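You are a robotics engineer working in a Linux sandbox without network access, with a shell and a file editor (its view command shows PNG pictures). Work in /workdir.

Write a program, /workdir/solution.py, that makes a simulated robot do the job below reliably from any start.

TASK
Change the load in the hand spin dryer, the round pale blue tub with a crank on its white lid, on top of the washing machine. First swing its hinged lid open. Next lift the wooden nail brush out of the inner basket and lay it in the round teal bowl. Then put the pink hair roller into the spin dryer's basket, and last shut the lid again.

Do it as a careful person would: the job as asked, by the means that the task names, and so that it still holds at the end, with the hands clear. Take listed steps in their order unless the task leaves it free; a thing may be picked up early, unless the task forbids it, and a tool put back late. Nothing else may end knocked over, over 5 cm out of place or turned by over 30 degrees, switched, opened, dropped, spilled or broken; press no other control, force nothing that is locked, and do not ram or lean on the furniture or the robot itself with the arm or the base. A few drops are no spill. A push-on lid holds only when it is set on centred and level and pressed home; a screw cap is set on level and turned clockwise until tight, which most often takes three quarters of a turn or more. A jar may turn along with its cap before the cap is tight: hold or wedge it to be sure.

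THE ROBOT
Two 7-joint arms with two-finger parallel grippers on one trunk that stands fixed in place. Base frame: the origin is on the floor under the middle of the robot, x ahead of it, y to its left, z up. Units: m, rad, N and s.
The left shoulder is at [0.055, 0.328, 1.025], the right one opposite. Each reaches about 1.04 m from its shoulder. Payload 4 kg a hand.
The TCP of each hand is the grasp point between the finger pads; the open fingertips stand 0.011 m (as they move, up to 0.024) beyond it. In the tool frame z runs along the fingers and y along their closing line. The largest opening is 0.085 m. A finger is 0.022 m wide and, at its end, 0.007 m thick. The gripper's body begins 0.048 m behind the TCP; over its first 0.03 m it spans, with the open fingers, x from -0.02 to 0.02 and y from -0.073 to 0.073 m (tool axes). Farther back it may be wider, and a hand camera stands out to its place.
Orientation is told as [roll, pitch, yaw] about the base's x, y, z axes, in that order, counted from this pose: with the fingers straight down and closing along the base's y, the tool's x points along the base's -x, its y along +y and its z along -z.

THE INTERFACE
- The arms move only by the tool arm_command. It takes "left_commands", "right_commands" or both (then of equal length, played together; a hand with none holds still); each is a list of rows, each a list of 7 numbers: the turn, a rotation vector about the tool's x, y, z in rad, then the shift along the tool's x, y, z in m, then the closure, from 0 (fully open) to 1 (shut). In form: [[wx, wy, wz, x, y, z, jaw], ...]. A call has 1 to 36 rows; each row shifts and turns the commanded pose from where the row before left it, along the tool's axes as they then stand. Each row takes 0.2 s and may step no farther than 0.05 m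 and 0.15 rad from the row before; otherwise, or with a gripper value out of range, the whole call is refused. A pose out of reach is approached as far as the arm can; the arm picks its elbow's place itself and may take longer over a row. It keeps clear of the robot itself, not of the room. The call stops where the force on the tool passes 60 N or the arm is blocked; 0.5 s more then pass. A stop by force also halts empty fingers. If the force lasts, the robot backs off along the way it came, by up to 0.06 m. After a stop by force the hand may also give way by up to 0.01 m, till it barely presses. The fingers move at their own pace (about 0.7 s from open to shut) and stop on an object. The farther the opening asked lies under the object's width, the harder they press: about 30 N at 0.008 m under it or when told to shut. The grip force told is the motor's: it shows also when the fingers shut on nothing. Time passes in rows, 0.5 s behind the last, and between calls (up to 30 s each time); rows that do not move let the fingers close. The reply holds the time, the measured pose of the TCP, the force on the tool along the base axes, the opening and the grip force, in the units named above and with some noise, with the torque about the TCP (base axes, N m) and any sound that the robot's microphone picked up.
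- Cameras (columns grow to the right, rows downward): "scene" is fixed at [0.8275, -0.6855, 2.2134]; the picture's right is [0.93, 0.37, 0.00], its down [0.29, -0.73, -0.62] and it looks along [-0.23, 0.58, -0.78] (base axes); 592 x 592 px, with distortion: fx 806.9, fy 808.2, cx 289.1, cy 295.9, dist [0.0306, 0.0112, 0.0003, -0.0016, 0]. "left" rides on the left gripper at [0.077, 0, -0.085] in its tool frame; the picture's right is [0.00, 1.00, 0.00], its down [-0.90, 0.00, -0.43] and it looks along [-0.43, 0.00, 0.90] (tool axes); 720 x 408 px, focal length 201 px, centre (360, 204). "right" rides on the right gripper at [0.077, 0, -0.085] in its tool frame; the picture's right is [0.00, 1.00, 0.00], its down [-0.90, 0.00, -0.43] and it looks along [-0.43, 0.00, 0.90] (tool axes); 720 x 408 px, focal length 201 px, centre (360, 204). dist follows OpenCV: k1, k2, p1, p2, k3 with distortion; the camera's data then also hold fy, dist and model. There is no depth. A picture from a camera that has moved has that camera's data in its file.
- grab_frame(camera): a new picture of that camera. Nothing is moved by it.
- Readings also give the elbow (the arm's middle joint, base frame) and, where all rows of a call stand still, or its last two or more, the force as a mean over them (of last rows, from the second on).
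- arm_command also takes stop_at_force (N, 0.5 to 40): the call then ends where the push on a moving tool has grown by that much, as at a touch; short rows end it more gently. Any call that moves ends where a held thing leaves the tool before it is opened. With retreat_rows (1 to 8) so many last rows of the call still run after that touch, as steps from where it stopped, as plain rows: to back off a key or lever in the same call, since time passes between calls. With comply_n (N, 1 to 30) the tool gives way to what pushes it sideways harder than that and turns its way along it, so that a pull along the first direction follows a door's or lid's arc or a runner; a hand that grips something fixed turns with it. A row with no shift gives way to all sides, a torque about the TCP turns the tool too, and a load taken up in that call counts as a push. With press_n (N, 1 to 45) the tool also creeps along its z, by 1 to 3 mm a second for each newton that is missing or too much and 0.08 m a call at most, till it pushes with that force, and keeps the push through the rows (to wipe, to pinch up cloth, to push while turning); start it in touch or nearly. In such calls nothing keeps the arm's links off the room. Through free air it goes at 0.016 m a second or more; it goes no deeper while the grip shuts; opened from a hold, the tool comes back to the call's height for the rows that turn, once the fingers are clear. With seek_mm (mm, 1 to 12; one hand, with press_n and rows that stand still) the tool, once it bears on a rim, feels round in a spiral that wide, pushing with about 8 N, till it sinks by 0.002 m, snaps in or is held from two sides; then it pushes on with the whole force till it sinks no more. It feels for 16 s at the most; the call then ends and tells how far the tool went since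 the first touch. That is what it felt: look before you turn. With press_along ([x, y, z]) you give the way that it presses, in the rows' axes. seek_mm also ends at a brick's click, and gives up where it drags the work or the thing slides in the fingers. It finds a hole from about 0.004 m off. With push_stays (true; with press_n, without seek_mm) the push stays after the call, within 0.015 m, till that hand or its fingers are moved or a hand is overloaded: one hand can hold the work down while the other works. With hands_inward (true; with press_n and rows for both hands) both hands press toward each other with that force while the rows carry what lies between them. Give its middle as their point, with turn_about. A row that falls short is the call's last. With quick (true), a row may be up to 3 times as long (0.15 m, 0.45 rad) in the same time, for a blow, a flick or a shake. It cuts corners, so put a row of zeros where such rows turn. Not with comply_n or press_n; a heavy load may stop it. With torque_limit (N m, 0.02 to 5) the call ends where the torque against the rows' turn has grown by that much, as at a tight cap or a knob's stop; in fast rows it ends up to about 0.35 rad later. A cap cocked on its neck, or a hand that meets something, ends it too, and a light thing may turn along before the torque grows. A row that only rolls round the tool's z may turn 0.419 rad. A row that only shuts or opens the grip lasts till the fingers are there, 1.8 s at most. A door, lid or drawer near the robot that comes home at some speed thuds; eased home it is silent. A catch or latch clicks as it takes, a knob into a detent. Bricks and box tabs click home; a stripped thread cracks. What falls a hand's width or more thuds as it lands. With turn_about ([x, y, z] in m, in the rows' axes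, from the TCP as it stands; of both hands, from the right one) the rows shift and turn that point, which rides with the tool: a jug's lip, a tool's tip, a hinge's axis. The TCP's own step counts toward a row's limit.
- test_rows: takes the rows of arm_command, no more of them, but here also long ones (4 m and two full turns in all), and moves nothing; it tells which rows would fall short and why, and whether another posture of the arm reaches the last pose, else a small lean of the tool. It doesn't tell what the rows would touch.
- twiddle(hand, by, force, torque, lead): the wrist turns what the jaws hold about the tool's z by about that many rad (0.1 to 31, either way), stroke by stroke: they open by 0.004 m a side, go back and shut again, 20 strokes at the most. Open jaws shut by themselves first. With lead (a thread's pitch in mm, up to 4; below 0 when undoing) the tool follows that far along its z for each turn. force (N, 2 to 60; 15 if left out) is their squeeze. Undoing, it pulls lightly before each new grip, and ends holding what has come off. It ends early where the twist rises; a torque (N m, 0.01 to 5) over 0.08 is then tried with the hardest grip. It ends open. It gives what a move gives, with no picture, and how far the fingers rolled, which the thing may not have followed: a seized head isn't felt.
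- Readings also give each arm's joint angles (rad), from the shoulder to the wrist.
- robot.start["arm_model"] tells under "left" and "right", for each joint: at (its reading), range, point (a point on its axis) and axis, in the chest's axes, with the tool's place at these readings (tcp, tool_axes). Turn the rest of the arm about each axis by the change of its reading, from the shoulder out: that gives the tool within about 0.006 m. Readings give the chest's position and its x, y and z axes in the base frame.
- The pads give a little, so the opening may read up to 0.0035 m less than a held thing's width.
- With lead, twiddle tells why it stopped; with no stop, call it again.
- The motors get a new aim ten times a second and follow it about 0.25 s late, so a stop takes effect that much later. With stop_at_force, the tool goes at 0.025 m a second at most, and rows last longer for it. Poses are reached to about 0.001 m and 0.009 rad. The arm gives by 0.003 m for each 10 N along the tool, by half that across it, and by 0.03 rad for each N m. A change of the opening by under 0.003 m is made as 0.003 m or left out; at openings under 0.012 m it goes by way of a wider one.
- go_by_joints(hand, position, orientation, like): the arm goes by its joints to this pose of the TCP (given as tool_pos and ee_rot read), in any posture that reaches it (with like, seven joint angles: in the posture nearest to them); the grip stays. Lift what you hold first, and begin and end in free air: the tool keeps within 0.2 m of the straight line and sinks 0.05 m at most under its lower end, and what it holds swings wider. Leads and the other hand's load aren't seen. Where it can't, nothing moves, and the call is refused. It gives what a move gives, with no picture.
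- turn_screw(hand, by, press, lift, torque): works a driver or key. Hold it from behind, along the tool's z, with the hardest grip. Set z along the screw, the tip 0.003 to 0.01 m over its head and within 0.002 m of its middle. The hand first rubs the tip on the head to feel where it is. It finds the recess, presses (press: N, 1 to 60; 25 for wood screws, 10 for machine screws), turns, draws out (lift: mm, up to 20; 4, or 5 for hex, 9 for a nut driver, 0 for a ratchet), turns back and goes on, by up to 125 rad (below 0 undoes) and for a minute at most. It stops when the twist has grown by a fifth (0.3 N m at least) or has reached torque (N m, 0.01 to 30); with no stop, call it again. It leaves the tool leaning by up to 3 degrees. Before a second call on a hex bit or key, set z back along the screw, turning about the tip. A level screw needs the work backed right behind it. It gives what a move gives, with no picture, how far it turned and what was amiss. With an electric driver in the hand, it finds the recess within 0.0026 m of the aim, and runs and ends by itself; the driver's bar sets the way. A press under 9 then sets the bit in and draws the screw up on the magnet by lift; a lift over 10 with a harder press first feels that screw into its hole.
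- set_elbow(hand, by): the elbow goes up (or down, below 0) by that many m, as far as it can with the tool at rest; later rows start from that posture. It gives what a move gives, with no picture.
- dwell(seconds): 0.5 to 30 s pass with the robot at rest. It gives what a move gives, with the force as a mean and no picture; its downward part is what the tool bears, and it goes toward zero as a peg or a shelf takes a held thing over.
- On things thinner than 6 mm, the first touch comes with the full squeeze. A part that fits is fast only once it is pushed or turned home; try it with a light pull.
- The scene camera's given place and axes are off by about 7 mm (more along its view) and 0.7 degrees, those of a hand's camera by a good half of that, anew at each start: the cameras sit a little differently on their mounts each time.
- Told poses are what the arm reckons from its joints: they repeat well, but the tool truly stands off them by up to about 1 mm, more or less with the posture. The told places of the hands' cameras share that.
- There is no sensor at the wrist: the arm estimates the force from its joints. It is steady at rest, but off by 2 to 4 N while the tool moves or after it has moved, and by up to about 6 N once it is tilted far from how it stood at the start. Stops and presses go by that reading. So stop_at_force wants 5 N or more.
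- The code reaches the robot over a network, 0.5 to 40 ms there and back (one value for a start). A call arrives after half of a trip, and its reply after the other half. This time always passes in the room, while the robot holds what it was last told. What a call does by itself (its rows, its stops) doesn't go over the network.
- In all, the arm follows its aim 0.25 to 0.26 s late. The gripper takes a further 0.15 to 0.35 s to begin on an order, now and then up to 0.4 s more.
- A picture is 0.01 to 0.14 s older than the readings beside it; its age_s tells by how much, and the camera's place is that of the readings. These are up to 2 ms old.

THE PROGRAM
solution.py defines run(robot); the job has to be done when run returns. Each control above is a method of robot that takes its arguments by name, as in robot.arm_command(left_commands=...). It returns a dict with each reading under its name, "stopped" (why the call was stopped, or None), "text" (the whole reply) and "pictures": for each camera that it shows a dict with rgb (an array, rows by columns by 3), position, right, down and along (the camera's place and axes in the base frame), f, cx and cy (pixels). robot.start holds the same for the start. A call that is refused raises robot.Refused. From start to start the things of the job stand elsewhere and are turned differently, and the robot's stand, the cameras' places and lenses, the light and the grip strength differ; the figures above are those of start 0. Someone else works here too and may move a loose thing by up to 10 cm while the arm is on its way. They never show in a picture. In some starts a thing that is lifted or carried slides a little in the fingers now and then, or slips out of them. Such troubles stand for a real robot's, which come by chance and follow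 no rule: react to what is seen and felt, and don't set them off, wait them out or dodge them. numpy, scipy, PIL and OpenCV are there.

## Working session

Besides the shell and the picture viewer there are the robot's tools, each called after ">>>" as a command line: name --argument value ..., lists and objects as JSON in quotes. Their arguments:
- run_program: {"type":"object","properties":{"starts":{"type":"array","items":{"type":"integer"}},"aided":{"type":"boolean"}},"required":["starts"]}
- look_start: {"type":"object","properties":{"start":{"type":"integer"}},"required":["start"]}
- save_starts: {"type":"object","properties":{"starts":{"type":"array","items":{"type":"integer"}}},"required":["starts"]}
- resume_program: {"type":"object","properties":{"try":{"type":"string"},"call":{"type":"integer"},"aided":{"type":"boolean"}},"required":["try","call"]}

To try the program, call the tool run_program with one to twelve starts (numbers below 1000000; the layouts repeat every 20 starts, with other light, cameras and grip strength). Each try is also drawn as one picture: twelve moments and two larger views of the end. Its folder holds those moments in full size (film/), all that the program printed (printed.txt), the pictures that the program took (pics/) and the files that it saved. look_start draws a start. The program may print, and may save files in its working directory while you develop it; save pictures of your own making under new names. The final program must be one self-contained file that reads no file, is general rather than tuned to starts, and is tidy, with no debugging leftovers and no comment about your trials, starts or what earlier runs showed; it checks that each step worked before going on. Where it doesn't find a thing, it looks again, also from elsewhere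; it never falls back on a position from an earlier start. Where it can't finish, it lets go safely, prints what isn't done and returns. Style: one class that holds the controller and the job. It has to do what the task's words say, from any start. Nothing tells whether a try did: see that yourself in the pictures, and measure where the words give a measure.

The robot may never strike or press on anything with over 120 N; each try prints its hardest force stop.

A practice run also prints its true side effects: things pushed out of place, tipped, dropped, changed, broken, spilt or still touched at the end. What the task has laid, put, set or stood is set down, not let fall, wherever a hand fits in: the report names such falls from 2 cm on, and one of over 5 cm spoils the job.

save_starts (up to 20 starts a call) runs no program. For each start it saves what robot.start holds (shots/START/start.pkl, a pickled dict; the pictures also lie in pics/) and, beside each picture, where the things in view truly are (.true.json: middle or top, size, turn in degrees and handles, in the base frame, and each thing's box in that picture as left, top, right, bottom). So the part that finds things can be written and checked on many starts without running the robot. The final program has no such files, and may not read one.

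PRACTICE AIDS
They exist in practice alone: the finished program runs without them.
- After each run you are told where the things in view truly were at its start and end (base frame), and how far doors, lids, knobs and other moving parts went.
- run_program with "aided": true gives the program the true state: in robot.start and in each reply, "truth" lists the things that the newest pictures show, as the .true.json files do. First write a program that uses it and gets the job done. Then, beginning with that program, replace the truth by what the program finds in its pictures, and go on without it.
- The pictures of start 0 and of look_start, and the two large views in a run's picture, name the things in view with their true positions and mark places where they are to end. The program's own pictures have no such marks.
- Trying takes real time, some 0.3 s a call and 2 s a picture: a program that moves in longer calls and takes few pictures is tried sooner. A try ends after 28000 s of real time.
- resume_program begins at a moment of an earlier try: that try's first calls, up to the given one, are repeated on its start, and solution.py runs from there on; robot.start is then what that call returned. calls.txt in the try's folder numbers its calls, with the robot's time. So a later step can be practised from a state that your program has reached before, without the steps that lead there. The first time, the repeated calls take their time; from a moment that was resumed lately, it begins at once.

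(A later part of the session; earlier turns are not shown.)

View /workdir/dev/m2.png

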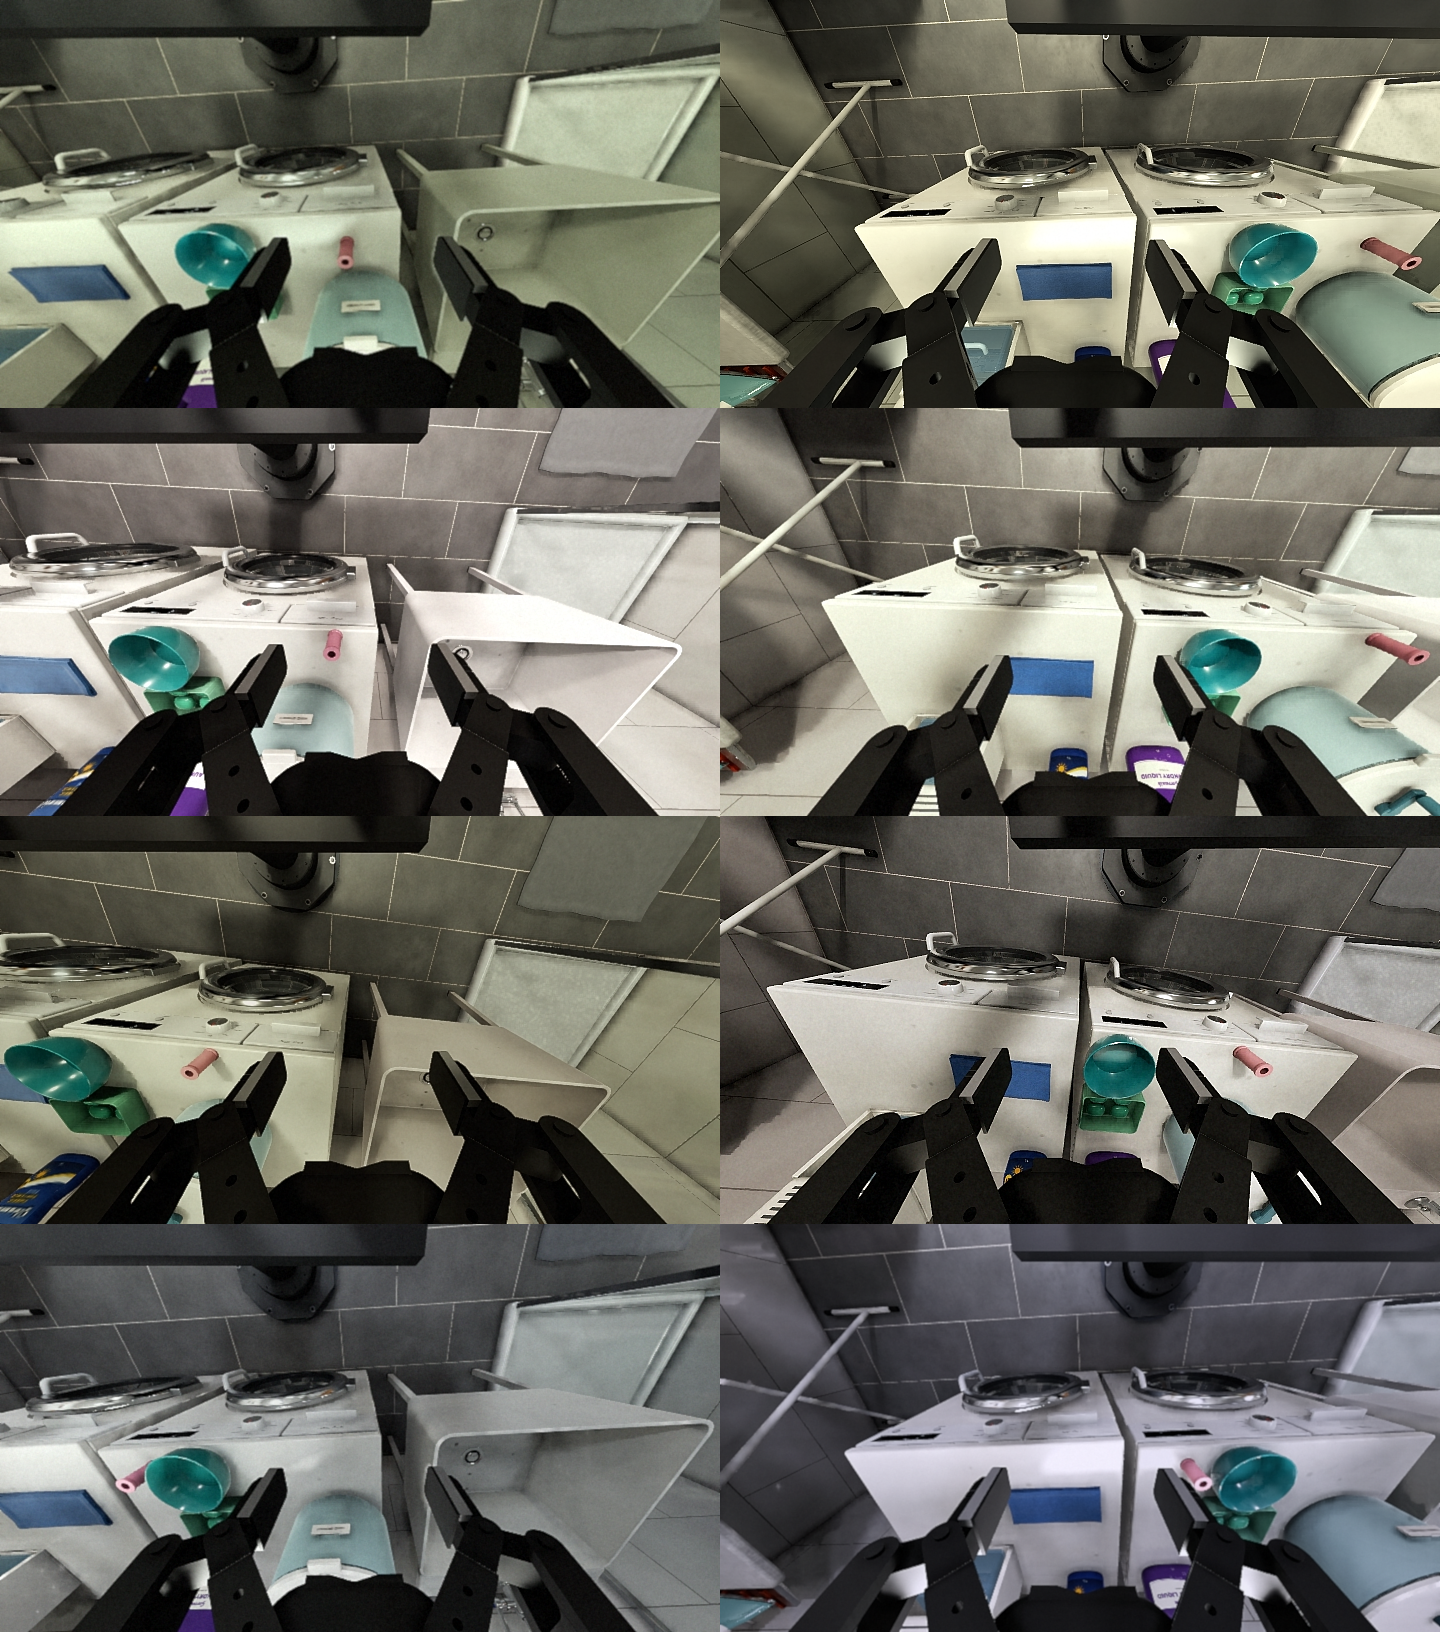

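```bash
cd /workdir; cat > dev/base.py <<'E'
import numpy as np, cv2, pickle, time
from scipy.spatial.transform import Rotation as Rot
from scipy.optimize import least_squares
np.set_printoptions(precision=4, suppress=True, linewidth=160)
DOWN = np.diag([-1.0, 1.0, -1.0]); UP = np.array([0, 0, 1.0])
def unit(v): v=np.asarray(v,float); return v/np.linalg.norm(v)
def turn(axis, a): return Rot.from_rotvec(unit(axis)*a).as_matrix()
def attitude(heading, lean, roll=0.0):
    """fingers lean from straight down toward heading; roll 0: camera on far/top side"""
    return turn(UP, heading) @ turn([0,1,0], -lean) @ np.diag([1.0,-1.0,-1.0]) @ turn(UP, roll)
class Arm:
    def __init__(s, model, chest):
        s.at=np.array(model['at']); s.rng=np.array(model['range']); s.pt=np.array(model['point'])+chest
        s.ax=np.array([unit(a) for a in model['axis']]); s.tcp=np.array(model['tcp'])+chest; s.R=np.array(model['tool_axes']).T
    def fk(s,q,jac=False):
        R=np.eye(3); t=np.zeros(3); P=[];A=[]
        Ms=Rot.from_rotvec(s.ax*(np.asarray(q)-s.at)[:,None]).as_matrix()
        for p,a,M in zip(s.pt,s.ax,Ms):
            P.append(R@p+t);A.append(R@a)
            t=R@(p-M@p)+t; R=R@M
        p=R@s.tcp+t
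        if jac:
            P=np.array(P);A=np.array(A)
            return p,R@s.R,np.vstack([np.cross(A,p-P).T,A.T]),P
        return p,R@s.R
    def ik(s,p,R,q0):
        q=np.array(q0,float)
        for i in range(150):
            pp,RR,J,_=s.fk(q,True)
            e=np.r_[p-pp,0.3*Rot.from_matrix(R@RR.T).as_rotvec()]; J[3:]*=0.3
            if np.linalg.norm(e)<1e-4: break
            dq=J.T@np.linalg.solve(J@J.T+1e-4*np.eye(6),e)
            q=np.clip(q+dq*min(1,0.3/np.abs(dq).max()),s.rng[:,0]+.02,s.rng[:,1]-.02)
        return q,np.linalg.norm(e)
class Base:
    def __init__(s, robot):
        s.robot=robot; s.last=robot.start; s.jaw={h:float(np.clip(1-robot.start[h+'_grip_width']/0.085,0,1)) for h in('left','right')}; s.T={}; s.n=0
        s.note(robot.start)
        if 'arm_model' in robot.start:
            s.arm={h:Arm(robot.start['arm_model'][h],np.array(robot.start['chest position'])) for h in('left','right')}
    def note(s,r):
        if 'left_tool_pos' in r: s.last=r
        t=r.get('truth')
        if t:
            for x in (t['things'] if isinstance(t,dict) else t): s.T[x['name']]=x
        return r
    def pose(s,h):
        return np.array(s.last[h+'_tool_pos']), Rot.from_euler('xyz',s.last[h+'_ee_rot']).as_matrix()@DOWN
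    def rows(s,h,way,step=0.04,swing=0.14,jaw=None):
        p,R=s.pose(h); rows=[]
        if jaw is not None: s.jaw[h]=jaw
        for p1,R1 in way:
            w=Rot.from_matrix(R.T@R1).as_rotvec(); d=np.asarray(p1)-p
            n=max(1,int(np.ceil(max(np.linalg.norm(d)/step,np.linalg.norm(w)/swing))))
            for i in range(n):
                rows.append([*map(float,w/n),*map(float,R.T@d/n),s.jaw[h]]); R=R@Rot.from_rotvec(w/n).as_matrix()
            p=np.asarray(p1)
        return rows
    def move(s,h,way,step=0.04,swing=0.14,jaw=None,still=0,**kw):
        rows=s.rows(h,way,step,swing,jaw); rows+=[[0.]*6+[s.jaw[h]]]*still
        for i in range(0,len(rows),36):
            r=s.note(s.robot.arm_command(**{h+'_commands':rows[i:i+36]},**kw))
            if r['stopped']: break
        p,R=s.pose(h)
        print('move',h,'t',r['clock'],'p',p,'err',(p-way[-1][0]) if way else '',round(Rot.from_matrix(R.T@way[-1][1]).magnitude(),3) if way else '','F',r[h+'_ft_force'],'T',r[h+'_torque'],'w',r[h+'_grip_width'],r[h+'_gripper_force'],'stop',r['stopped'],[l for l in r['text'].split('\n') if 'sound' in l or 'hear' in l])
        return r
    def joints(s,h,p,R,like=None):
        kw={} if like is None else {'like':[float(x) for x in like]}
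        r=s.note(s.robot.go_by_joints(hand=h,position=[float(x) for x in p],orientation=[float(x) for x in Rot.from_matrix(R@DOWN).as_euler('xyz')],**kw))
        print('joints',h,r['clock'],s.pose(h)[0]-p,r[h+'_joint angles'],r['stopped']); return r
    def shot(s,cam,tag=''):
        r=s.note(s.robot.grab_frame(camera=cam)); pic=r['pictures'][cam]
        pickle.dump(dict(pic=pic,truth=dict(s.T),cam=cam,pose={h:s.pose(h) for h in('left','right')},width={h:s.last[h+'_grip_width'] for h in('left','right')}),open(f'shot{s.n:02d}_{cam}_{tag}.pkl','wb')); s.n+=1
        return pic
E
cat > dev/t1.py <<'E'
exec(open('dev/base.py').read())
d=pickle.load(open('shots/0/start.pkl','rb'))
for h,y in(('left',.33),('right',-.33)):
    A=Arm(d['arm_model'][h],np.array(d['chest position']))
    for q in ([0,0,0,0.04,0,0,0],[0,0.3,0,1.5,0,1.0,0]):
        p,R,J,P=A.fk(q,True); print(h,q,p,'\n',R,'\n',P)
    print(A.ik(np.array([.5,y,1.2]),attitude(0,0.8),[0,0,0,1.6,0,1,0]))
E
python3 dev/t1.py
```

```text
left [0, 0, 0, 0.04, 0, 0, 0] [0.085  0.3284 2.0689] 
 [[-0.9992  0.      0.04  ]
 [-0.     -1.     -0.0001]
 [ 0.04   -0.0001  0.9992]] 
 [[0.06   0.3299 0.8964]
 [0.0599 0.3352 1.0248]
 [0.0601 0.3417 1.2352]
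 [0.06   0.3352 1.4455]
 [0.0683 0.3289 1.6539]
 [0.0725 0.3287 1.7597]
 [0.0793 0.3285 1.9271]]
left [0, 0.3, 0, 1.5, 0, 1.0, 0] [0.5942 0.3285 1.0637] 
 [[ 0.9422 -0.0001  0.3349]
 [-0.0001 -1.      0.    ]
 [ 0.3349 -0.0001 -0.9422]] 
 [[0.06   0.3299 0.8964]
 [0.0599 0.3352 1.0248]
 [0.1222 0.3417 1.2258]
 [0.1843 0.3352 1.4267]
 [0.3874 0.3289 1.3794]
 [0.4906 0.3287 1.3553]
 [0.5466 0.3285 1.1975]]
(array([-0.0074, -0.2299, -0.0003,  1.8608, -0.0078,  0.7107,  0.0107]), np.float64(4.1954447998018536e-05))
right [0, 0, 0, 0.04, 0, 0, 0] [ 0.0849 -0.3286  2.0688] 
 [[-0.9992  0.0001  0.0399]
 [-0.0001 -1.     -0.    ]
 [ 0.0399 -0.      0.9992]] 
 [[ 0.06   -0.3301  0.8964]
 [ 0.06   -0.3355  1.0248]
 [ 0.06   -0.3418  1.2352]
 [ 0.06   -0.3354  1.4455]
 [ 0.0683 -0.329   1.6537]
 [ 0.0725 -0.3289  1.7596]
 [ 0.0792 -0.3287  1.9269]]
right [0, 0.3, 0, 1.5, 0, 1.0, 0] [ 0.5942 -0.3286  1.0637] 
 [[ 0.9422  0.0001  0.3351]
 [ 0.0001 -1.     -0.    ]
 [ 0.3351  0.     -0.9422]] 
 [[ 0.06   -0.3301  0.8964]
 [ 0.06   -0.3355  1.0248]
 [ 0.1221 -0.3418  1.2258]
 [ 0.1843 -0.3354  1.4267]
 [ 0.3873 -0.329   1.3794]
 [ 0.4904 -0.3289  1.3553]
 [ 0.5466 -0.3286  1.1975]]
(array([-0.0072, -0.2298, -0.0007,  1.8608, -0.0072,  0.7106,  0.0099]), np.float64(4.1574989475554055e-05))
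```

```bash
cd /workdir; cat > dev/e1.py <<'E'
def run(robot):
    s=Base(robot)
    print(type(robot.start['truth']), list(robot.start.keys()))
    L=s.T['hand spin dryer lid']; H=np.array(L['handles'][0]); P=np.array(L['pivot']); u=unit((P-H)*[1,1,0]); yaw=np.arctan2(u[1],u[0]); v=np.cross(UP,u)
    p=H-0.15*u+[0,0,0.16]; R=attitude(yaw,1.2)
    q,e=s.arm['left'].ik(p,R,[0,0,0,1.6,0,1,0])
    r=s.joints('left',p,R,q); print(r['text'],r.keys())
    s.shot('left','over')
    r=s.move('left',[(H-0.12*u+[0,0,0.2],attitude(yaw,2.1))]); print(r['text'],r.keys(),r['pictures'].keys())
    s.shot('left','shelf')
    s.move('left',[(H-0.03*u+[0,0,0.05],attitude(yaw,1.1))])
    s.shot('left','tab')
    s.move('left',[(H-0.08*u+[0,0,0.05],attitude(yaw,1.5)),(H-0.06*u+[0,0,-0.0],attitude(yaw,np.pi/2))])
    s.shot('left','tab2')
    p=H-0.2*v-0.03*u+[0,0,-0.02]; R=attitude(yaw+1.4,1.7)
    q,e=s.arm['right'].ik(p+[0,0,.1],R,[0.5,0,0,1.6,0,1,0]); print(q,e)
    s.joints('right',p+[0,0,.1],R,q)
    s.shot('right','side')
    s.move('right',[(p,R)])
    s.shot('right','side')
    s.move('left',[],jaw=1.0,still=1)
    s.shot('right','side'); s.shot('left','shut'); s.shot('scene')
E
cat dev/base.py dev/e1.py > solution.py
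```

```text
(no output)
```

>>> run_program --starts '[3]' --aided true

```text
start 3: the program crashed; ended at 19 s after 9 calls; force stops 0; side effects: none; picture: runs/002_start3/film.png
truly, at the start (base frame, m): hand spin dryer lid middle [0.778, 0.192, 1.025], turned to -0.0 degrees (shut 0.0, open 100.0); mixing bowl middle [0.587, -0.088, 0.877], turned 0.0 degrees; hair roller middle [0.627, 0.178, 0.879], turned 20.0 degrees; spin dryer crank middle [0.744, 0.192, 1.049], turned to 0.0 degrees (shut 0.0, open 360.0); tumble dryer water tank middle [0.581, -0.392, 0.765], slid to 0.0 (shut 0.0, open 0.2); face cloth middle [0.682, -0.44, 0.853], its own corners [[0.627, -0.551, 0.85], [0.631, -0.551, 0.857], [0.632, -0.331, 0.856], [0.628, -0.331, 0.85]], 53% lying open; washing machine soap drawer middle [0.608, 0.235, 0.767], slid to 0.0 (shut 0.0, open 0.2); tumble dryer program dial middle [0.499, -0.576, 0.774], turned to -0.0 degrees (shut 0.0, open 315.0)
truly, at the end (base frame, m): hand spin dryer lid middle [0.778, 0.192, 1.025], turned to -0.0 degrees (shut 0.0, open 100.0); mixing bowl middle [0.587, -0.088, 0.877], turned 0.0 degrees; hair roller middle [0.627, 0.178, 0.879], turned 20.0 degrees; spin dryer crank middle [0.744, 0.192, 1.049], turned to 0.0 degrees (shut 0.0, open 360.0); hand spin dryer middle [0.779, 0.192, 0.932], turned -90.0 degrees; washing machine soap drawer middle [0.608, 0.235, 0.767], slid to 0.0 (shut 0.0, open 0.2); washing machine program dial middle [0.517, 0.054, 0.774], turned to -0.0 degrees (shut 0.0, open 315.0); laundry capsule middle [0.698, -0.048, 0.861], turned -90.0 degrees; laundry capsule middle [0.744, -0.048, 0.861], turned -90.0 degrees; laundry capsule tub middle [0.722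, -0.078, 0.872], turned -90.0 degrees; laundry capsule middle [0.699, -0.108, 0.861], turned -90.0 degrees; laundry capsule middle [0.745, -0.108, 0.861], turned -90.0 degrees; tumble dryer water tank middle [0.581, -0.392, 0.765], slid to 0.0 (shut 0.0, open 0.2); face cloth middle [0.682, -0.44, 0.853], its own corners [[0.627, -0.551, 0.85], [0.631, -0.551, 0.857], [0.632, -0.331, 0.856], [0.628, -0.331, 0.85]], 53% lying open; tumble dryer program dial middle [0.499, -0.576, 0.774], turned to -0.0 degrees (shut 0.0, open 315.0)
truly, parts that move: hand spin dryer lid turns from 0 (shut) to 100 (open) degrees: -0 at the start, -0 to -0 on the way, -0 at the end; spin dryer crank turns from 0 (shut) to 360 (open) degrees: 0 at the start, 0 to 0 on the way, 0 at the end; tumble dryer water tank slides from 0 (shut) to 200 (open) mm: 0 at the start, 0 to 0 on the way, 0 at the end; washing machine soap drawer slides from 0 (shut) to 200 (open) mm: 0 at the start, 0 to 0 on the way, 0 at the end; tumble dryer program dial turns from 0 (shut) to 315 (open) degrees: -0 at the start, -0 to -0 on the way, -0 at the end; washing machine program dial turns from 0 (shut) to 315 (open) degrees: -0 at the start, -0 to -0 on the way, -0 at the end
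7]
left_ee_rot: [-3.138, 1.047, 0.014]
left_ft_force: [-2.3, 0.6, -3.2]
left_torque: [-0.14, 0.14, -0.18]
left_grip_width: 0.0853
left_gripper_force: 0.1
left_joint angles: [-1.744, -1.014, -1.775, 2.484, -0.552, -1.407, -0.78]
left_elbow: [0.109, -0.027, 1.2419]
right_tool_pos: [0.3733, -0.3354, 1.1293]
right_ee_rot: [-0.001, -0.002, 0.0]
right_ft_force: [0.9, -0.6, -0.7]
right_torque: [0.02, 0.04, -0.12]
right_grip_width: 0.0853
right_gripper_force: 0.1
right_joint angles: [2.039, -0.733, 1.047, 1.62, 0.653, 1.874, 2.238]
right_elbow: [0.193, -0.5729, 1.3409]
left joints allow a turn about the tool's z of: [5.76, -2.967]
chest position: [0.0001, 0.0, 1.0247]
chest axes: [[1.0, 0.0, 0.0], [0.0, 1.0, 0.0], [0.0, 0.0, 1.0]] dict_keys(['stopped', 'text', 'clock', 'left_tool_pos', 'left_ee_rot', 'left_ft_force', 'left_torque', 'left_grip_width', 'left_gripper_force', 'left_joint angles', 'left_elbow', 'right_tool_pos', 'right_ee_rot', 'right_ft_force', 'right_torque', 'right_grip_width', 'right_gripper_force', 'right_joint angles', 'right_elbow', "left joints allow a turn about the tool's z of", 'chest position', 'chest axes', 'truth', 'pictures']) dict_keys([])
move left t 17.0 p [0.6199 0.1918 1.0775] err [ 0.0009 -0.0001  0.0005] 0.007 F [-2.8, -0.2, -2.1] T [-0.12, -0.23, -0.17] w 0.0853 0.0 stop None []
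move left t 18.9 p [0.5882 0.1918 1.0273] err [-0.0008  0.      0.0003] 0.007 F [-2.2, 0.6, -3.5] T [-0.11, -0.33, -0.2] w 0.0853 0.0 stop None []
[ 0.1366  0.8273  0.1633  1.6325 -1.8781  1.6391  2.4435] 2.1188737577831812e-06
Traceback (most recent call last):
  File "solution.py", line 91, in run
    s.joints('right',p+[0,0,.1],R,q)
    ~~~~~~~~^^^^^^^^^^^^^^^^^^^^^^^^
  File "solution.py", line 69, in joints
    r=s.note(s.robot.go_by_joints(hand=h,position=[float(x) for x in p],orientation=[float(x) for x in Rot.from_matrix(R@DOWN).as_euler('xyz')],**kw))
             ~~~~~~~~~~~~~~~~~~~~^^^^^^^^^^^^^^^^^^^^^^^^^^^^^^^^^^^^^^^^^^^^^^^^^^^^^^^^^^^^^^^^^^^^^^^^^^^^^^^^^^^^^^^^^^^^^^^^^^^^^^^^^^^^^^^^^^^^
Refused: it found no way there; nothing moved
```

```bash
cd /workdir; ls runs/002_start3 runs/002_start3/*/; grep -v '^right_\|^chest' runs/002_start3/printed.txt | cut -c1-400 | head -30; cat runs/002_start3/calls.txt | cut -c1-200
cat > dev/mont.py <<'E'
import sys,pickle,glob,numpy as np,cv2
from PIL import Image
out=sys.argv[1]; cols=int(sys.argv[2]); sc=float(sys.argv[3]); ims=[]
for f in sys.argv[4:]:
    a=pickle.load(open(f,'rb'))['pic']['rgb'] if f.endswith('pkl') else np.array(Image.open(f).convert('RGB'))
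    a=cv2.resize(a,None,fx=sc,fy=sc,interpolation=cv2.INTER_CUBIC if sc>1 else cv2.INTER_AREA); cv2.putText(a,'/'.join(f.split('/')[-2:])[:-4],(3,12),0,0.42,(255,255,0),1); ims.append(a)
h=max(a.shape[0] for a in ims); w=max(a.shape[1] for a in ims)
M=np.zeros((h*((len(ims)+cols-1)//cols),w*cols,3),np.uint8)
for i,a in enumerate(ims): M[h*(i//cols):h*(i//cols)+a.shape[0],w*(i%cols):w*(i%cols)+a.shape[1]]=a
Image.fromarray(M).save(out)
E
python3 dev/mont.py dev/m.png 2 1 runs/002_start3/*.pkl
```

```text
runs/002_start3:
calls.txt
film
film.png
pics
printed.txt
shot00_left_over.pkl
shot01_left_shelf.pkl
shot02_left_tab.pkl
shot03_left_tab2.pkl
solution.py

runs/002_start3/film/:
00_0s.png
01_0s.png
02_11s.png
03_11s.png
04_11s.png
05_11s.png
06_17s.png
07_17s.png
08_17s.png
09_17s.png
10_19s.png
11_19s.png

runs/002_start3/pics/:
000_left.json
000_left.png
000_right.json
000_right.png
000_scene.json
000_scene.png
003_left.json
003_left.png
005_left.json
005_left.png
008_left.json
008_left.png
010_left.json
010_left.png
<class 'list'> ['stopped', 'text', 'clock', 'left_tool_pos', 'left_ee_rot', 'left_ft_force', 'left_torque', 'left_grip_width', 'left_gripper_force', 'left_joint angles', 'left_elbow', 'right_tool_pos', 'right_ee_rot', 'right_ft_force', 'right_torque', 'right_grip_width', 'right_gripper_force', 'right_joint angles', 'right_elbow', 'chest position', 'chest axes', 'truth', 'pictures', 'arm_model']
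joints left 10.8 [-0.0003 -0.     -0.0003] [-0.714, -0.445, -0.949, 2.194, 0.576, 0.068, -0.972] None
clock: 10.8
left_tool_pos: [0.4987, 0.1914, 1.1867]
left_ee_rot: [-0.005, 1.203, 3.136]
left_ft_force: [-1.8, 2.2, -2.0]
left_torque: [-0.22, -0.07, -0.24]
left_grip_width: 0.0853
left_gripper_force: 0.1
left_joint angles: [-0.714, -0.445, -0.949, 2.194, 0.576, 0.068, -0.972]
left_elbow: [-0.0859, 0.2151, 1.4019]
move left t 14.8 p [0.5294 0.1912 1.2267] err [ 0.0004 -0.0003 -0.0003] 0.009 F [-2.3, 0.6, -3.2] T [-0.14, 0.14, -0.18] w 0.0853 0.1 stop None []
clock: 14.8
left_tool_pos: [0.5294, 0.1912, 1.2267]
left_ee_rot: [-3.138, 1.047, 0.014]
left_ft_force: [-2.3, 0.6, -3.2]
left_torque: [-0.14, 0.14, -0.18]
left_grip_width: 0.0853
left_gripper_force: 0.1
left_joint angles: [-1.744, -1.014, -1.775, 2.484, -0.552, -1.407, -0.78]
left_elbow: [0.109, -0.027, 1.2419]
left joints allow a turn about the tool's z of: [5.76, -2.967]
move left t 17.0 p [0.6199 0.1918 1.0775] err [ 0.0009 -0.0001  0.0005] 0.007 F [-2.8, -0.2, -2.1] T [-0.12, -0.23, -0.17] w 0.0853 0.0 stop None []
move left t 18.9 p [0.5882 0.1918 1.0273] err [-0.0008  0.      0.0003] 0.007 F [-2.2, 0.6, -3.5] T [-0.11, -0.33, -0.2] w 0.0853 0.0 stop None []
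[ 0.1366  0.8273  0.1633  1.6325 -1.8781  1.6391  2.4435] 2.1188737577831812e-06
Traceback (most recent call last):
1 10.8 s go_by_joints
2 10.8 s grab_frame
3 14.8 s arm_command
4 14.8 s grab_frame
5 17.0 s arm_command
6 17.0 s grab_frame
7 18.9 s arm_command
8 18.9 s grab_frame
```

View /workdir/dev/m.png

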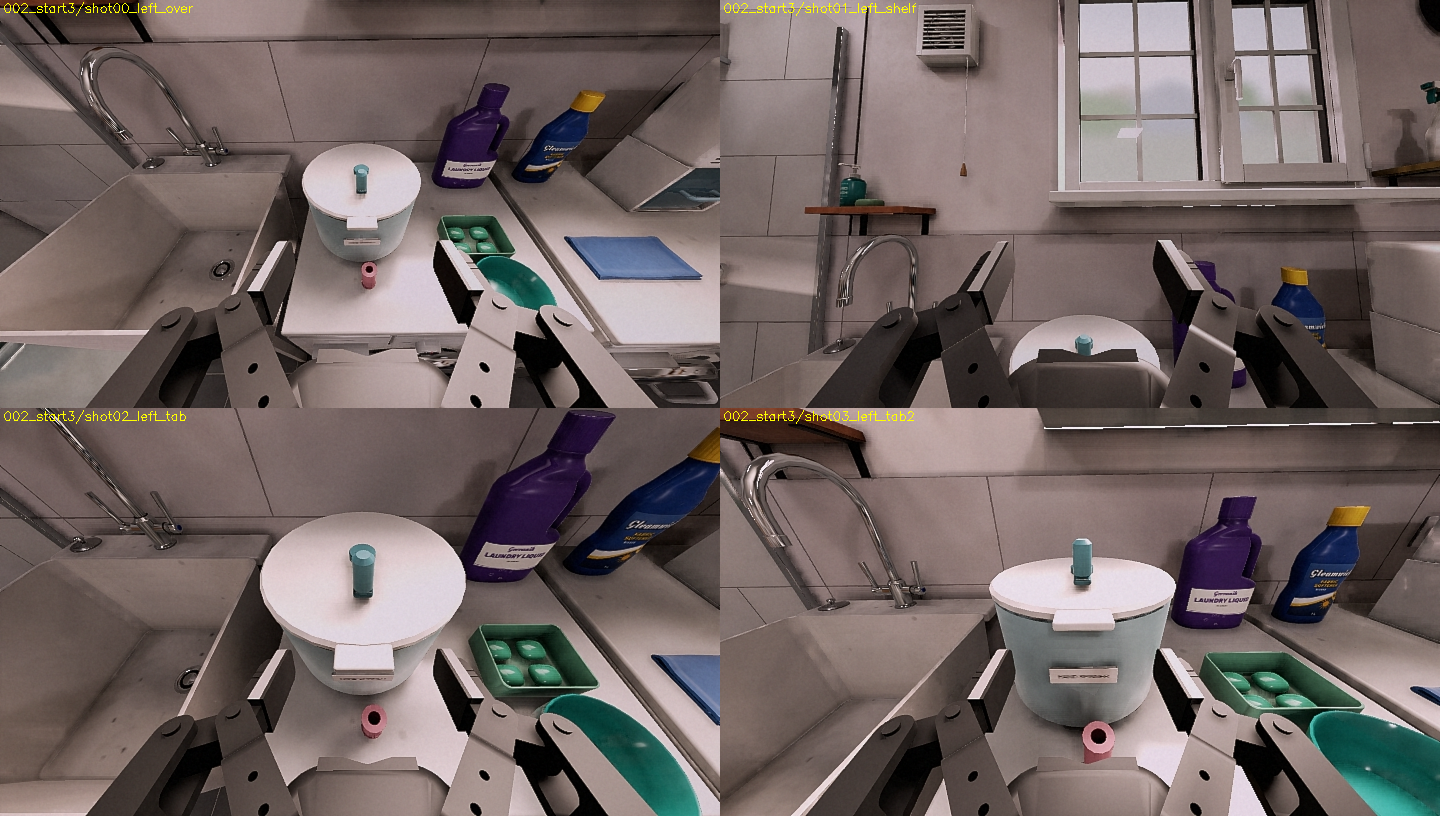

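```bash
cd /workdir; cat > dev/cam.py <<'E'
import numpy as np, cv2, pickle
from PIL import Image
def axes(p): return np.array([p['right'],p['down'],p['along']])
def Kd(p): return np.array([[p['f'],0,p['cx']],[0,p.get('fy',p['f']),p['cy']],[0,0,1.]]), np.array(p.get('dist',np.zeros(5)),float)
def proj(p,X):
    X=np.asarray(X,float); c=(X.reshape(-1,3)-p['position'])@axes(p).T; K,d=Kd(p)
    x=c[:,0]/c[:,2];y=c[:,1]/c[:,2];r=x*x+y*y;k=1+d[0]*r+d[1]*r*r+d[4]*r**3
    return np.stack([K[0,0]*(x*k+2*d[2]*x*y+d[3]*(r+2*x*x))+K[0,2],K[1,1]*(y*k+d[2]*(r+2*y*y)+2*d[3]*x*y)+K[1,2]],-1).reshape(X.shape[:-1]+(2,))
def ray(p,uv):
    K,d=Kd(p); n=cv2.undistortPoints(np.asarray(uv,float).reshape(-1,1,2),K,d)[:,0]
    r=np.c_[n,np.ones(len(n))]@axes(p); return r/np.linalg.norm(r,axis=1,keepdims=True)
def onz(p,uv,z):
    r=ray(p,uv); return p['position']+r*((z-p['position'][2])/r[:,2:])
def plane(p,c,e1,e2,h1,h2,res):
    a=np.arange(-h1,h1,res);b=np.arange(-h2,h2,res)
    uv=proj(p,np.asarray(c)+a[None,:,None]*np.asarray(e1)+b[:,None,None]*np.asarray(e2)).astype(np.float32)
    return cv2.remap(p['rgb'],uv[...,0],uv[...,1],cv2.INTER_CUBIC)
def ld(f): return pickle.load(open(f,'rb'))
E
python3 -c "
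exec(open('dev/cam.py').read())
ims=[]
for f in ['runs/002_start3/shot02_left_tab.pkl','runs/002_start3/shot03_left_tab2.pkl']:
    p=ld(f)['pic']; print(p['position'], proj(p,[0.649,0.192,1.027]))
    u,v=proj(p,[0.649,0.192,1.027]).astype(int)
    print(u-60,v-40)
    ims.append(cv2.resize(p['rgb'][v-40:v+40,u-60:u+60],None,fx=6,fy=6,interpolation=cv2.INTER_CUBIC))
Image.fromarray(np.hstack(ims)).save('dev/m.png')
"
```

```text
[0.5789 0.193  1.184 ] [360.26844    252.76626365]
300 212
[0.5042 0.1923 1.1047] [361.32092728 212.05061785]
301 172
```

View /workdir/dev/m.png

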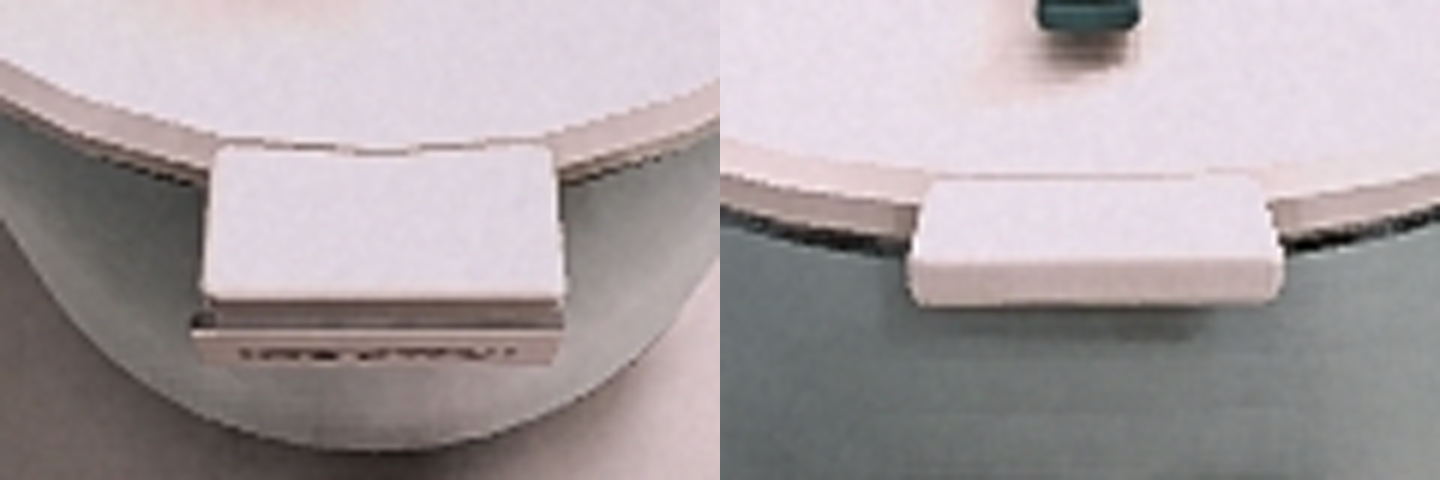

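```bash
cd /workdir; python3 -c "
exec(open('dev/cam.py').read())
np.set_printoptions(precision=4,suppress=True)
a=ld('runs/002_start3/shot02_left_tab.pkl')['pic'];b=ld('runs/002_start3/shot03_left_tab2.pkl')['pic']
def tri(ps,uvs):
    A=0;B=0
    for p,uv in zip(ps,uvs):
        r=ray(p,uv)[0];M=np.eye(3)-np.outer(r,r);A=A+M;B=B+M@p['position']
    return np.linalg.solve(A,B)
for n,(x,y),(X,Y) in [('fl',(203,297),(908,262)),('fr',(562,297),(1283,258)),('bl',(215,145),(925,178)),('br',(552,145),(1260,174)),('flb',(210,315),(912,304)),('frb',(560,315),(1278,301))]:
    print(n,tri([a,b],[(300+x/6-.42,212+y/6-.42),(301+(X-720)/6-.42,172+Y/6-.42)]))
print(onz(a,[(261,170),(465,170),(363,104),(362,237)],1.031))
"
```

```text
fl [0.6411 0.2142 1.0284]
fr [0.6412 0.1659 1.029 ]
bl [0.663  0.2143 1.0302]
br [0.663  0.1658 1.0308]
flb [0.641  0.214  1.0221]
frb [0.6413 0.1657 1.0225]
[[0.7435 0.3017 1.031 ]
 [0.746  0.0758 1.031 ]
 [0.8947 0.1885 1.031 ]
 [0.6615 0.1906 1.031 ]]
```

```bash
cd /workdir; cat > dev/e2.py <<'E'
def run(robot):
    s=Base(robot)
    L=s.T['hand spin dryer lid']; H=np.array(L['handles'][0]); P=np.array(L['pivot']); u=unit((P-H)*[1,1,0]); yaw=np.arctan2(u[1],u[0]); v=np.cross(UP,u)
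    p=H-0.15*u+[0,0,0.16]; R=attitude(yaw,1.2)
    q,e=s.arm['left'].ik(p,R,[0,0,0,1.6,0,1,0])
    s.joints('left',p,R,q)
    p=H-0.27*v+0.0*u+[0,0,0.12]; R=attitude(yaw+1.3,1.5)
    q,e=s.arm['right'].ik(p,R,[0.5,0,0,1.6,0,1,0]); print(q,e)
    try: s.joints('right',p,R)
    except robot.Refused as e: print(e)
    G=H-0.002*u
    def at(deg,out=0):
        R=attitude(yaw,np.pi/2); g=P+turn(v,np.radians(deg))@(G-P)
        return g-(0.009+out)*R[:,2],R
    s.move('left',[at(0,0.05)]); s.move('left',[at(0)],step=0.01)
    s.shot('left','pre');s.shot('right','pre')
    s.move('left',[],jaw=1-0.045/0.085,still=1)
    s.shot('left','grip');s.shot('right','grip')
    for a in range(0,40,10):
        s.move('left',[at(b) for b in np.linspace(a,a+10,5)[1:]],still=2); print(a+10,s.T['hand spin dryer lid'])
    s.move('left',[],jaw=0.2,still=1); s.note(robot.dwell(seconds=2));s.shot('left','rel');s.shot('right','rel');print(s.T['hand spin dryer lid'])
    if s.T['hand spin dryer lid']['now']<35: return
    s.move('left',[],jaw=1-0.045/0.085,still=1)
    for a in range(40,100,10):
        s.move('left',[at(min(b,98)) for b in np.linspace(a,a+10,5)[1:]],still=2); print(a+10,s.T['hand spin dryer lid'])
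    s.shot('left','open');s.shot('right','open')
    s.move('left',[],jaw=0.,still=1)
    s.move('left',[at(98,0.1)]); s.shot('left','open')
    C=P-0.124*u
    s.move('left',[(C-0.06*u+[0,0,0.08],attitude(yaw,0.6))]); s.shot('left','in');s.shot('right','in');s.shot('scene')
    print(s.T)
E
cat dev/base.py dev/e2.py > solution.py
```

```text
(no output)
```

>>> run_program --starts '[3]' --aided true

```text
start 3: the program ran to its end; ended at 53 s after 33 calls; force stops 0; side effects: nail scrubber was dragged, not carried; picture: runs/003_start3/film.png
truly, at the start (base frame, m): hand spin dryer lid middle [0.778, 0.192, 1.025], turned to -0.0 degrees (shut 0.0, open 100.0); mixing bowl middle [0.587, -0.088, 0.877], turned 0.0 degrees; hair roller middle [0.627, 0.178, 0.879], turned 20.0 degrees; spin dryer crank middle [0.744, 0.192, 1.049], turned to 0.0 degrees (shut 0.0, open 360.0); tumble dryer water tank middle [0.581, -0.392, 0.765], slid to 0.0 (shut 0.0, open 0.2); face cloth middle [0.682, -0.44, 0.853], its own corners [[0.627, -0.551, 0.85], [0.631, -0.551, 0.857], [0.632, -0.331, 0.856], [0.628, -0.331, 0.85]], 53% lying open; washing machine soap drawer middle [0.608, 0.235, 0.767], slid to 0.0 (shut 0.0, open 0.2); tumble dryer program dial middle [0.499, -0.576, 0.774], turned to -0.0 degrees (shut 0.0, open 315.0)
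truly, at the end (base frame, m): hand spin dryer lid middle [0.949, 0.193, 1.148], turned to 92.7 degrees (shut 0.0, open 100.0); nail brush middle [0.816, 0.191, 0.903], turned 1.0 degrees; mixing bowl middle [0.587, -0.088, 0.877], turned 0.0 degrees; hair roller middle [0.627, 0.178, 0.879], turned 20.0 degrees; spin dryer basket top [0.816, 0.191, 0.889], turned -89.0 degrees; spin dryer basket middle [0.816, 0.191, 0.938], turned to 0.0 degrees (shut 0.0, open 360.0); hand spin dryer middle [0.814, 0.191, 0.932], turned -89.0 degrees; laundry capsule middle [0.698, -0.048, 0.861], turned -90.0 degrees; laundry capsule middle [0.699, -0.108, 0.861], turned -90.0 degrees; laundry capsule tub middle [0.722, -0.078, 0.872], turned -90.0 degrees; laundry capsule middle [0.744, -0.048, 0.861], turned -90.0 degrees; laundry capsule middle [0.745, -0.108, 0.861], turned -90.0 degrees; lid middle [0.972, -0.129, 1.113], turned -90.0 degrees; washing machine soap drawer middle [0.608, 0.235, 0.767], slid to 0.0 (shut 0.0, open 0.2); laundry detergent middle [0.972, -0.129, 0.988], turned -90.0 degrees
truly, parts that move: hand spin dryer lid turns from 0 (shut) to 100 (open) degrees: -0 at the start, -0 to 92.8 on the way, 92.7 at the end; spin dryer crank turns from 0 (shut) to 360 (open) degrees: 0 at the start, 0 to 0 on the way, 0 at the end; tumble dryer water tank slides from 0 (shut) to 200 (open) mm: 0 at the start, 0 to 0 on the way, 0 at the end; washing machine soap drawer slides from 0 (shut) to 200 (open) mm: 0 at the start, 0 to 0 on the way, 0 at the end; tumble dryer program dial turns from 0 (shut) to 315 (open) degrees: -0 at the start, -0 to -0 on the way, -0 at the end; washing machine program dial turns from 0 (shut) to 315 (open) degrees: -0 at the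 start, -0 to -0 on the way, -0 at the end; spin dryer basket turns from 0 (shut) to 360 (open) degrees: -0.1 at the start, -0.2 to 0.1 on the way, 0 at the end; spin dryer basket turns from 0 (shut) to 360 (open) degrees: 0.1 at the start, 0.1 to 0.1 on the way, 0.1 at the end
: [0.0, 360.0]}, 'tumble dryer water tank': {'name': 'tumble dryer water tank', 'centre': [0.581, -0.392, 0.765], 'handles': [[0.485, -0.391, 0.748]], 'moves': 'slides', 'axis': [-1.0, 0.0, 0.0], 'now': 0.0, 'shut_open': [0.0, 0.2]}, 'face cloth': {'name': 'face cloth', 'centre': [0.682, -0.44, 0.853], 'corners': [[0.737, -0.329, 0.85], [0.628, -0.331, 0.85], [0.627, -0.551, 0.85], [0.737, -0.55, 0.85]], 'top_z': 0.859, 'own_corners': [[0.627, -0.551, 0.85], [0.631, -0.551, 0.857], [0.632, -0.331, 0.856], [0.628, -0.331, 0.85]], 'lies_open': 0.53}, 'washing machine soap drawer': {'name': 'washing machine soap drawer', 'centre': [0.608, 0.235, 0.767], 'handles': [[0.502, 0.239, 0.748]], 'moves': 'slides', 'axis': [-1.0, 0.0, 0.0], 'now': 0.0, 'shut_open': [0.0, 0.2]}, 'tumble dryer program dial': {'name': 'tumble dryer program dial', 'centre': [0.499, -0.576, 0.774], 'handles': [[0.497, -0.576, 0.774]], 'moves': 'turns', 'axis': [1.0, 0.0, 0.0], 'pivot': [0.509, -0.576, 0.774], 'now': -0.0, 'shut_open': [0.0, 315.0]}, 'hand spin dryer': {'name': 'hand spin dryer', 'centre': [0.814, 0.191, 0.932], 'size': [0.24, 0.238, 0.17], 'yaw': -89.0, 'tilt': 0, 'foot_top_z': [0.847, 1.017]}, 'washing machine program dial': {'name': 'washing machine program dial', 'centre': [0.517, 0.054, 0.774], 'handles': [[0.515, 0.054, 0.774]], 'moves': 'turns', 'axis': [1.0, 0.0, 0.0], 'pivot': [0.527, 0.054, 0.774], 'now': -0.0, 'shut_open': [0.0, 315.0]}, 'laundry capsule': {'name': 'laundry capsule', 'centre': [0.745, -0.108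, 0.861], 'size': [0.046, 0.038, 0.02], 'yaw': -90.0, 'tilt': 0, 'foot_top_z': [0.851, 0.871]}, 'laundry capsule tub': {'name': 'laundry capsule tub', 'centre': [0.722, -0.078, 0.872], 'size': [0.14, 0.11, 0.05], 'yaw': -90.0, 'tilt': 0, 'foot_top_z': [0.847, 0.897]}, 'lid': {'name': 'lid', 'centre': [0.972, -0.129, 1.113], 'size': [0.058, 0.058, 0.04], 'yaw': -90.0, 'tilt': 0, 'foot_top_z': [1.093, 1.133]}, 'laundry detergent': {'name': 'laundry detergent', 'centre': [0.972, -0.129, 0.988], 'size': [0.165, 0.092, 0.283], 'yaw': -90.0, 'tilt': 0, 'foot_top_z': [0.847, 1.13], 'handles': [[0.972, -0.196, 1.01]]}, 'nail brush': {'name': 'nail brush', 'centre': [0.816, 0.191, 0.903], 'size': [0.095, 0.038, 0.029], 'yaw': 1.0, 'tilt': 0, 'foot_top_z': [0.889, 0.918]}, 'spin dryer basket': {'name': 'spin dryer basket', 'centre': [0.816, 0.191, 0.938], 'moves': 'turns', 'axis': [0.0, 0.0, 1.0], 'pivot': [0.816, 0.191, 0.887], 'now': 0.0, 'shut_open': [0.0, 360.0]}}
```

```bash
cd /workdir; head -n -1 runs/003_start3/printed.txt | sed "s/'name': 'hand spin dryer lid', 'centre'//; s/'moves.*'pivot'//; s/'shut_open.*//" | cut -c1-200; python3 dev/mont.py dev/m.png 2 1 runs/003_start3/shot{02,03,05,07,09,10}*.pkl
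```

```text
joints left 10.8 [-0.0003 -0.0003  0.0005] [-0.712, -0.445, -0.953, 2.189, 0.592, 0.08, -0.993] None
[ 0.0264  0.663   0.1921  1.5556 -1.6921  1.4852  2.2016] 4.064364573541265e-05
joints right 16.0 [0.0001 0.0003 0.0001] [2.403, -0.986, 1.95, 1.574, -0.881, 0.712, 1.977] None
move left t 18.7 p [0.5884 0.1927 1.0265] err [ 0.0004  0.0009 -0.0005] 0.004 F [-1.5, 1.4, -4.0] T [-0.17, -0.26, -0.24] w 0.0853 0.0 stop None []
move left t 20.2 p [0.6383 0.1912 1.0267] err [ 0.0003 -0.0008 -0.0003] 0.004 F [-4.0, 0.6, -3.9] T [-0.18, -0.27, -0.15] w 0.0853 0.0 stop None []
move left t 22.1 p [0.6377 0.1913 1.0269] err   F [-3.5, 0.0, -2.0] T [-0.15, -0.07, -0.44] w 0.0499 21.4 stop None []
move left t 23.9 p [0.6426 0.1912 1.0716] err [-0.0002 -0.0008 -0.0001] 0.004 F [-1.7, 1.3, -7.6] T [-0.19, -0.28, -0.69] w 0.0499 21.7 stop None []
10 {: [0.781, 0.192, 1.048], 'handles': [[0.654, 0.191, 1.073]], : [0.905, 0.193, 1.022], 'now': 10.3, 
move left t 25.7 p [0.656  0.1914 1.1153] err [ 0.0007 -0.0006  0.0004] 0.002 F [-2.6, -1.2, -6.1] T [0.04, -0.3, -0.7] w 0.0499 22.0 stop None []
20 {: [0.788, 0.192, 1.07], 'handles': [[0.668, 0.192, 1.118]], : [0.905, 0.193, 1.022], 'now': 20.9, 
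move left t 27.4 p [0.6749 0.1928 1.1542] err [-0.0002  0.0007 -0.0011] 0.005 F [0.5, -1.5, -8.4] T [-0.31, -0.14, -0.26] w 0.0499 22.3 stop None []
30 {: [0.798, 0.193, 1.089], 'handles': [[0.687, 0.193, 1.158]], : [0.904, 0.193, 1.022], 'now': 30.9, 
move left t 29.1 p [0.702  0.1927 1.1914] err [ 0.0004  0.0005 -0.0003] 0.001 F [2.2, 1.7, -10.5] T [-0.09, -0.18, -0.75] w 0.0499 21.6 stop None []
40 {: [0.811, 0.193, 1.108], 'handles': [[0.716, 0.193, 1.196]], : [0.903, 0.194, 1.022], 'now': 41.7, 
move left t 30.3 p [0.7011 0.1927 1.1928] err   F [-0.6, 1.2, -4.1] T [-0.09, -0.3, -0.41] w 0.0687 0.0 stop None []
{: [0.811, 0.193, 1.109], 'handles': [[0.715, 0.193, 1.197]], : [0.903, 0.193, 1.022], 'now': 41.9, 
move left t 34.7 p [0.701  0.1926 1.1925] err   F [-2.1, 3.7, -4.6] T [-0.18, -0.23, -0.38] w 0.0499 21.5 stop None []
move left t 36.5 p [0.7338 0.1919 1.2215] err [-0.0002 -0.0004 -0.0014] 0.01 F [-4.0, -0.4, -6.6] T [-0.41, 0.0, -0.02] w 0.0499 22.2 stop None []
50 {: [0.828, 0.192, 1.123], 'handles': [[0.749, 0.192, 1.226]], : [0.903, 0.193, 1.022], 'now': 51.9, 
move left t 38.2 p [0.7719 0.1923 1.2486] err [ 0.0006 -0.0002  0.0007] 0.003 F [-0.4, -0.2, -13.7] T [-0.22, 0.03, -0.43] w 0.0499 22.3 stop None []
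60 {: [0.846, 0.193, 1.138], 'handles': [[0.788, 0.193, 1.254]], : [0.901, 0.193, 1.024], 'now': 63.2, 
move left t 40.1 p [0.8123 0.1933 1.2669] err [-0.0002  0.0007  0.0007] 0.008 F [-1.2, 0.4, -12.9] T [-0.24, -0.05, -0.26] w 0.0499 22.3 stop None []
70 {: [0.866, 0.193, 1.147], 'handles': [[0.83, 0.194, 1.272]], : [0.9, 0.193, 1.026], 'now': 73.9, 
move left t 42.6 p [0.8562 0.192  1.2763] err [ 0.0001 -0.0008 -0.0007] 0.002 F [-3.8, 1.1, -13.6] T [-0.23, 0.39, -0.35] w 0.0499 22.1 stop None []
80 {: [0.888, 0.193, 1.151], 'handles': [[0.874, 0.192, 1.281]], : [0.9, 0.193, 1.026], 'now': 84.1, 
move left t 44.4 p [0.9011 0.194  1.282 ] err [0.0001 0.001  0.002 ] 0.009 F [-0.8, 1.1, -11.0] T [-0.51, -0.16, -0.22] w 0.0499 22.2 stop None []
90 {: [0.92, 0.194, 1.156], 'handles': [[0.919, 0.194, 1.286]], : [0.919, 0.195, 1.03], 'now': 91.1, 
move left t 46.9 p [0.9364 0.1928 1.2754] err [-0.0005 -0.0003 -0.0014] 0.001 F [-4.3, 0.1, -12.9] T [-0.25, 0.17, -0.02] w 0.0499 22.2 stop None []
100 {: [0.948, 0.193, 1.149], 'handles': [[0.955, 0.193, 1.279]], : [0.939, 0.193, 1.023], 'now': 92.7, 
move left t 49.1 p [0.936  0.1923 1.2758] err   F [-1.8, 1.8, -3.2] T [-0.18, -0.23, -0.35] w 0.0853 0.1 stop None []
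move left t 50.4 p [0.8371 0.1937 1.2769] err [0.0002 0.001  0.0001] 0.006 F [-0.7, 0.5, -1.8] T [-0.05, 0.11, -0.12] w 0.0853 0.1 stop None []
move left t 52.9 p [0.7209 0.1912 1.1024] err [-0.0001 -0.0011  0.0004] 0.009 F [-0.4, 0.1, -2.5] T [-0.03, -0.08, -0.23] w 0.0853 0.1 stop None []
```

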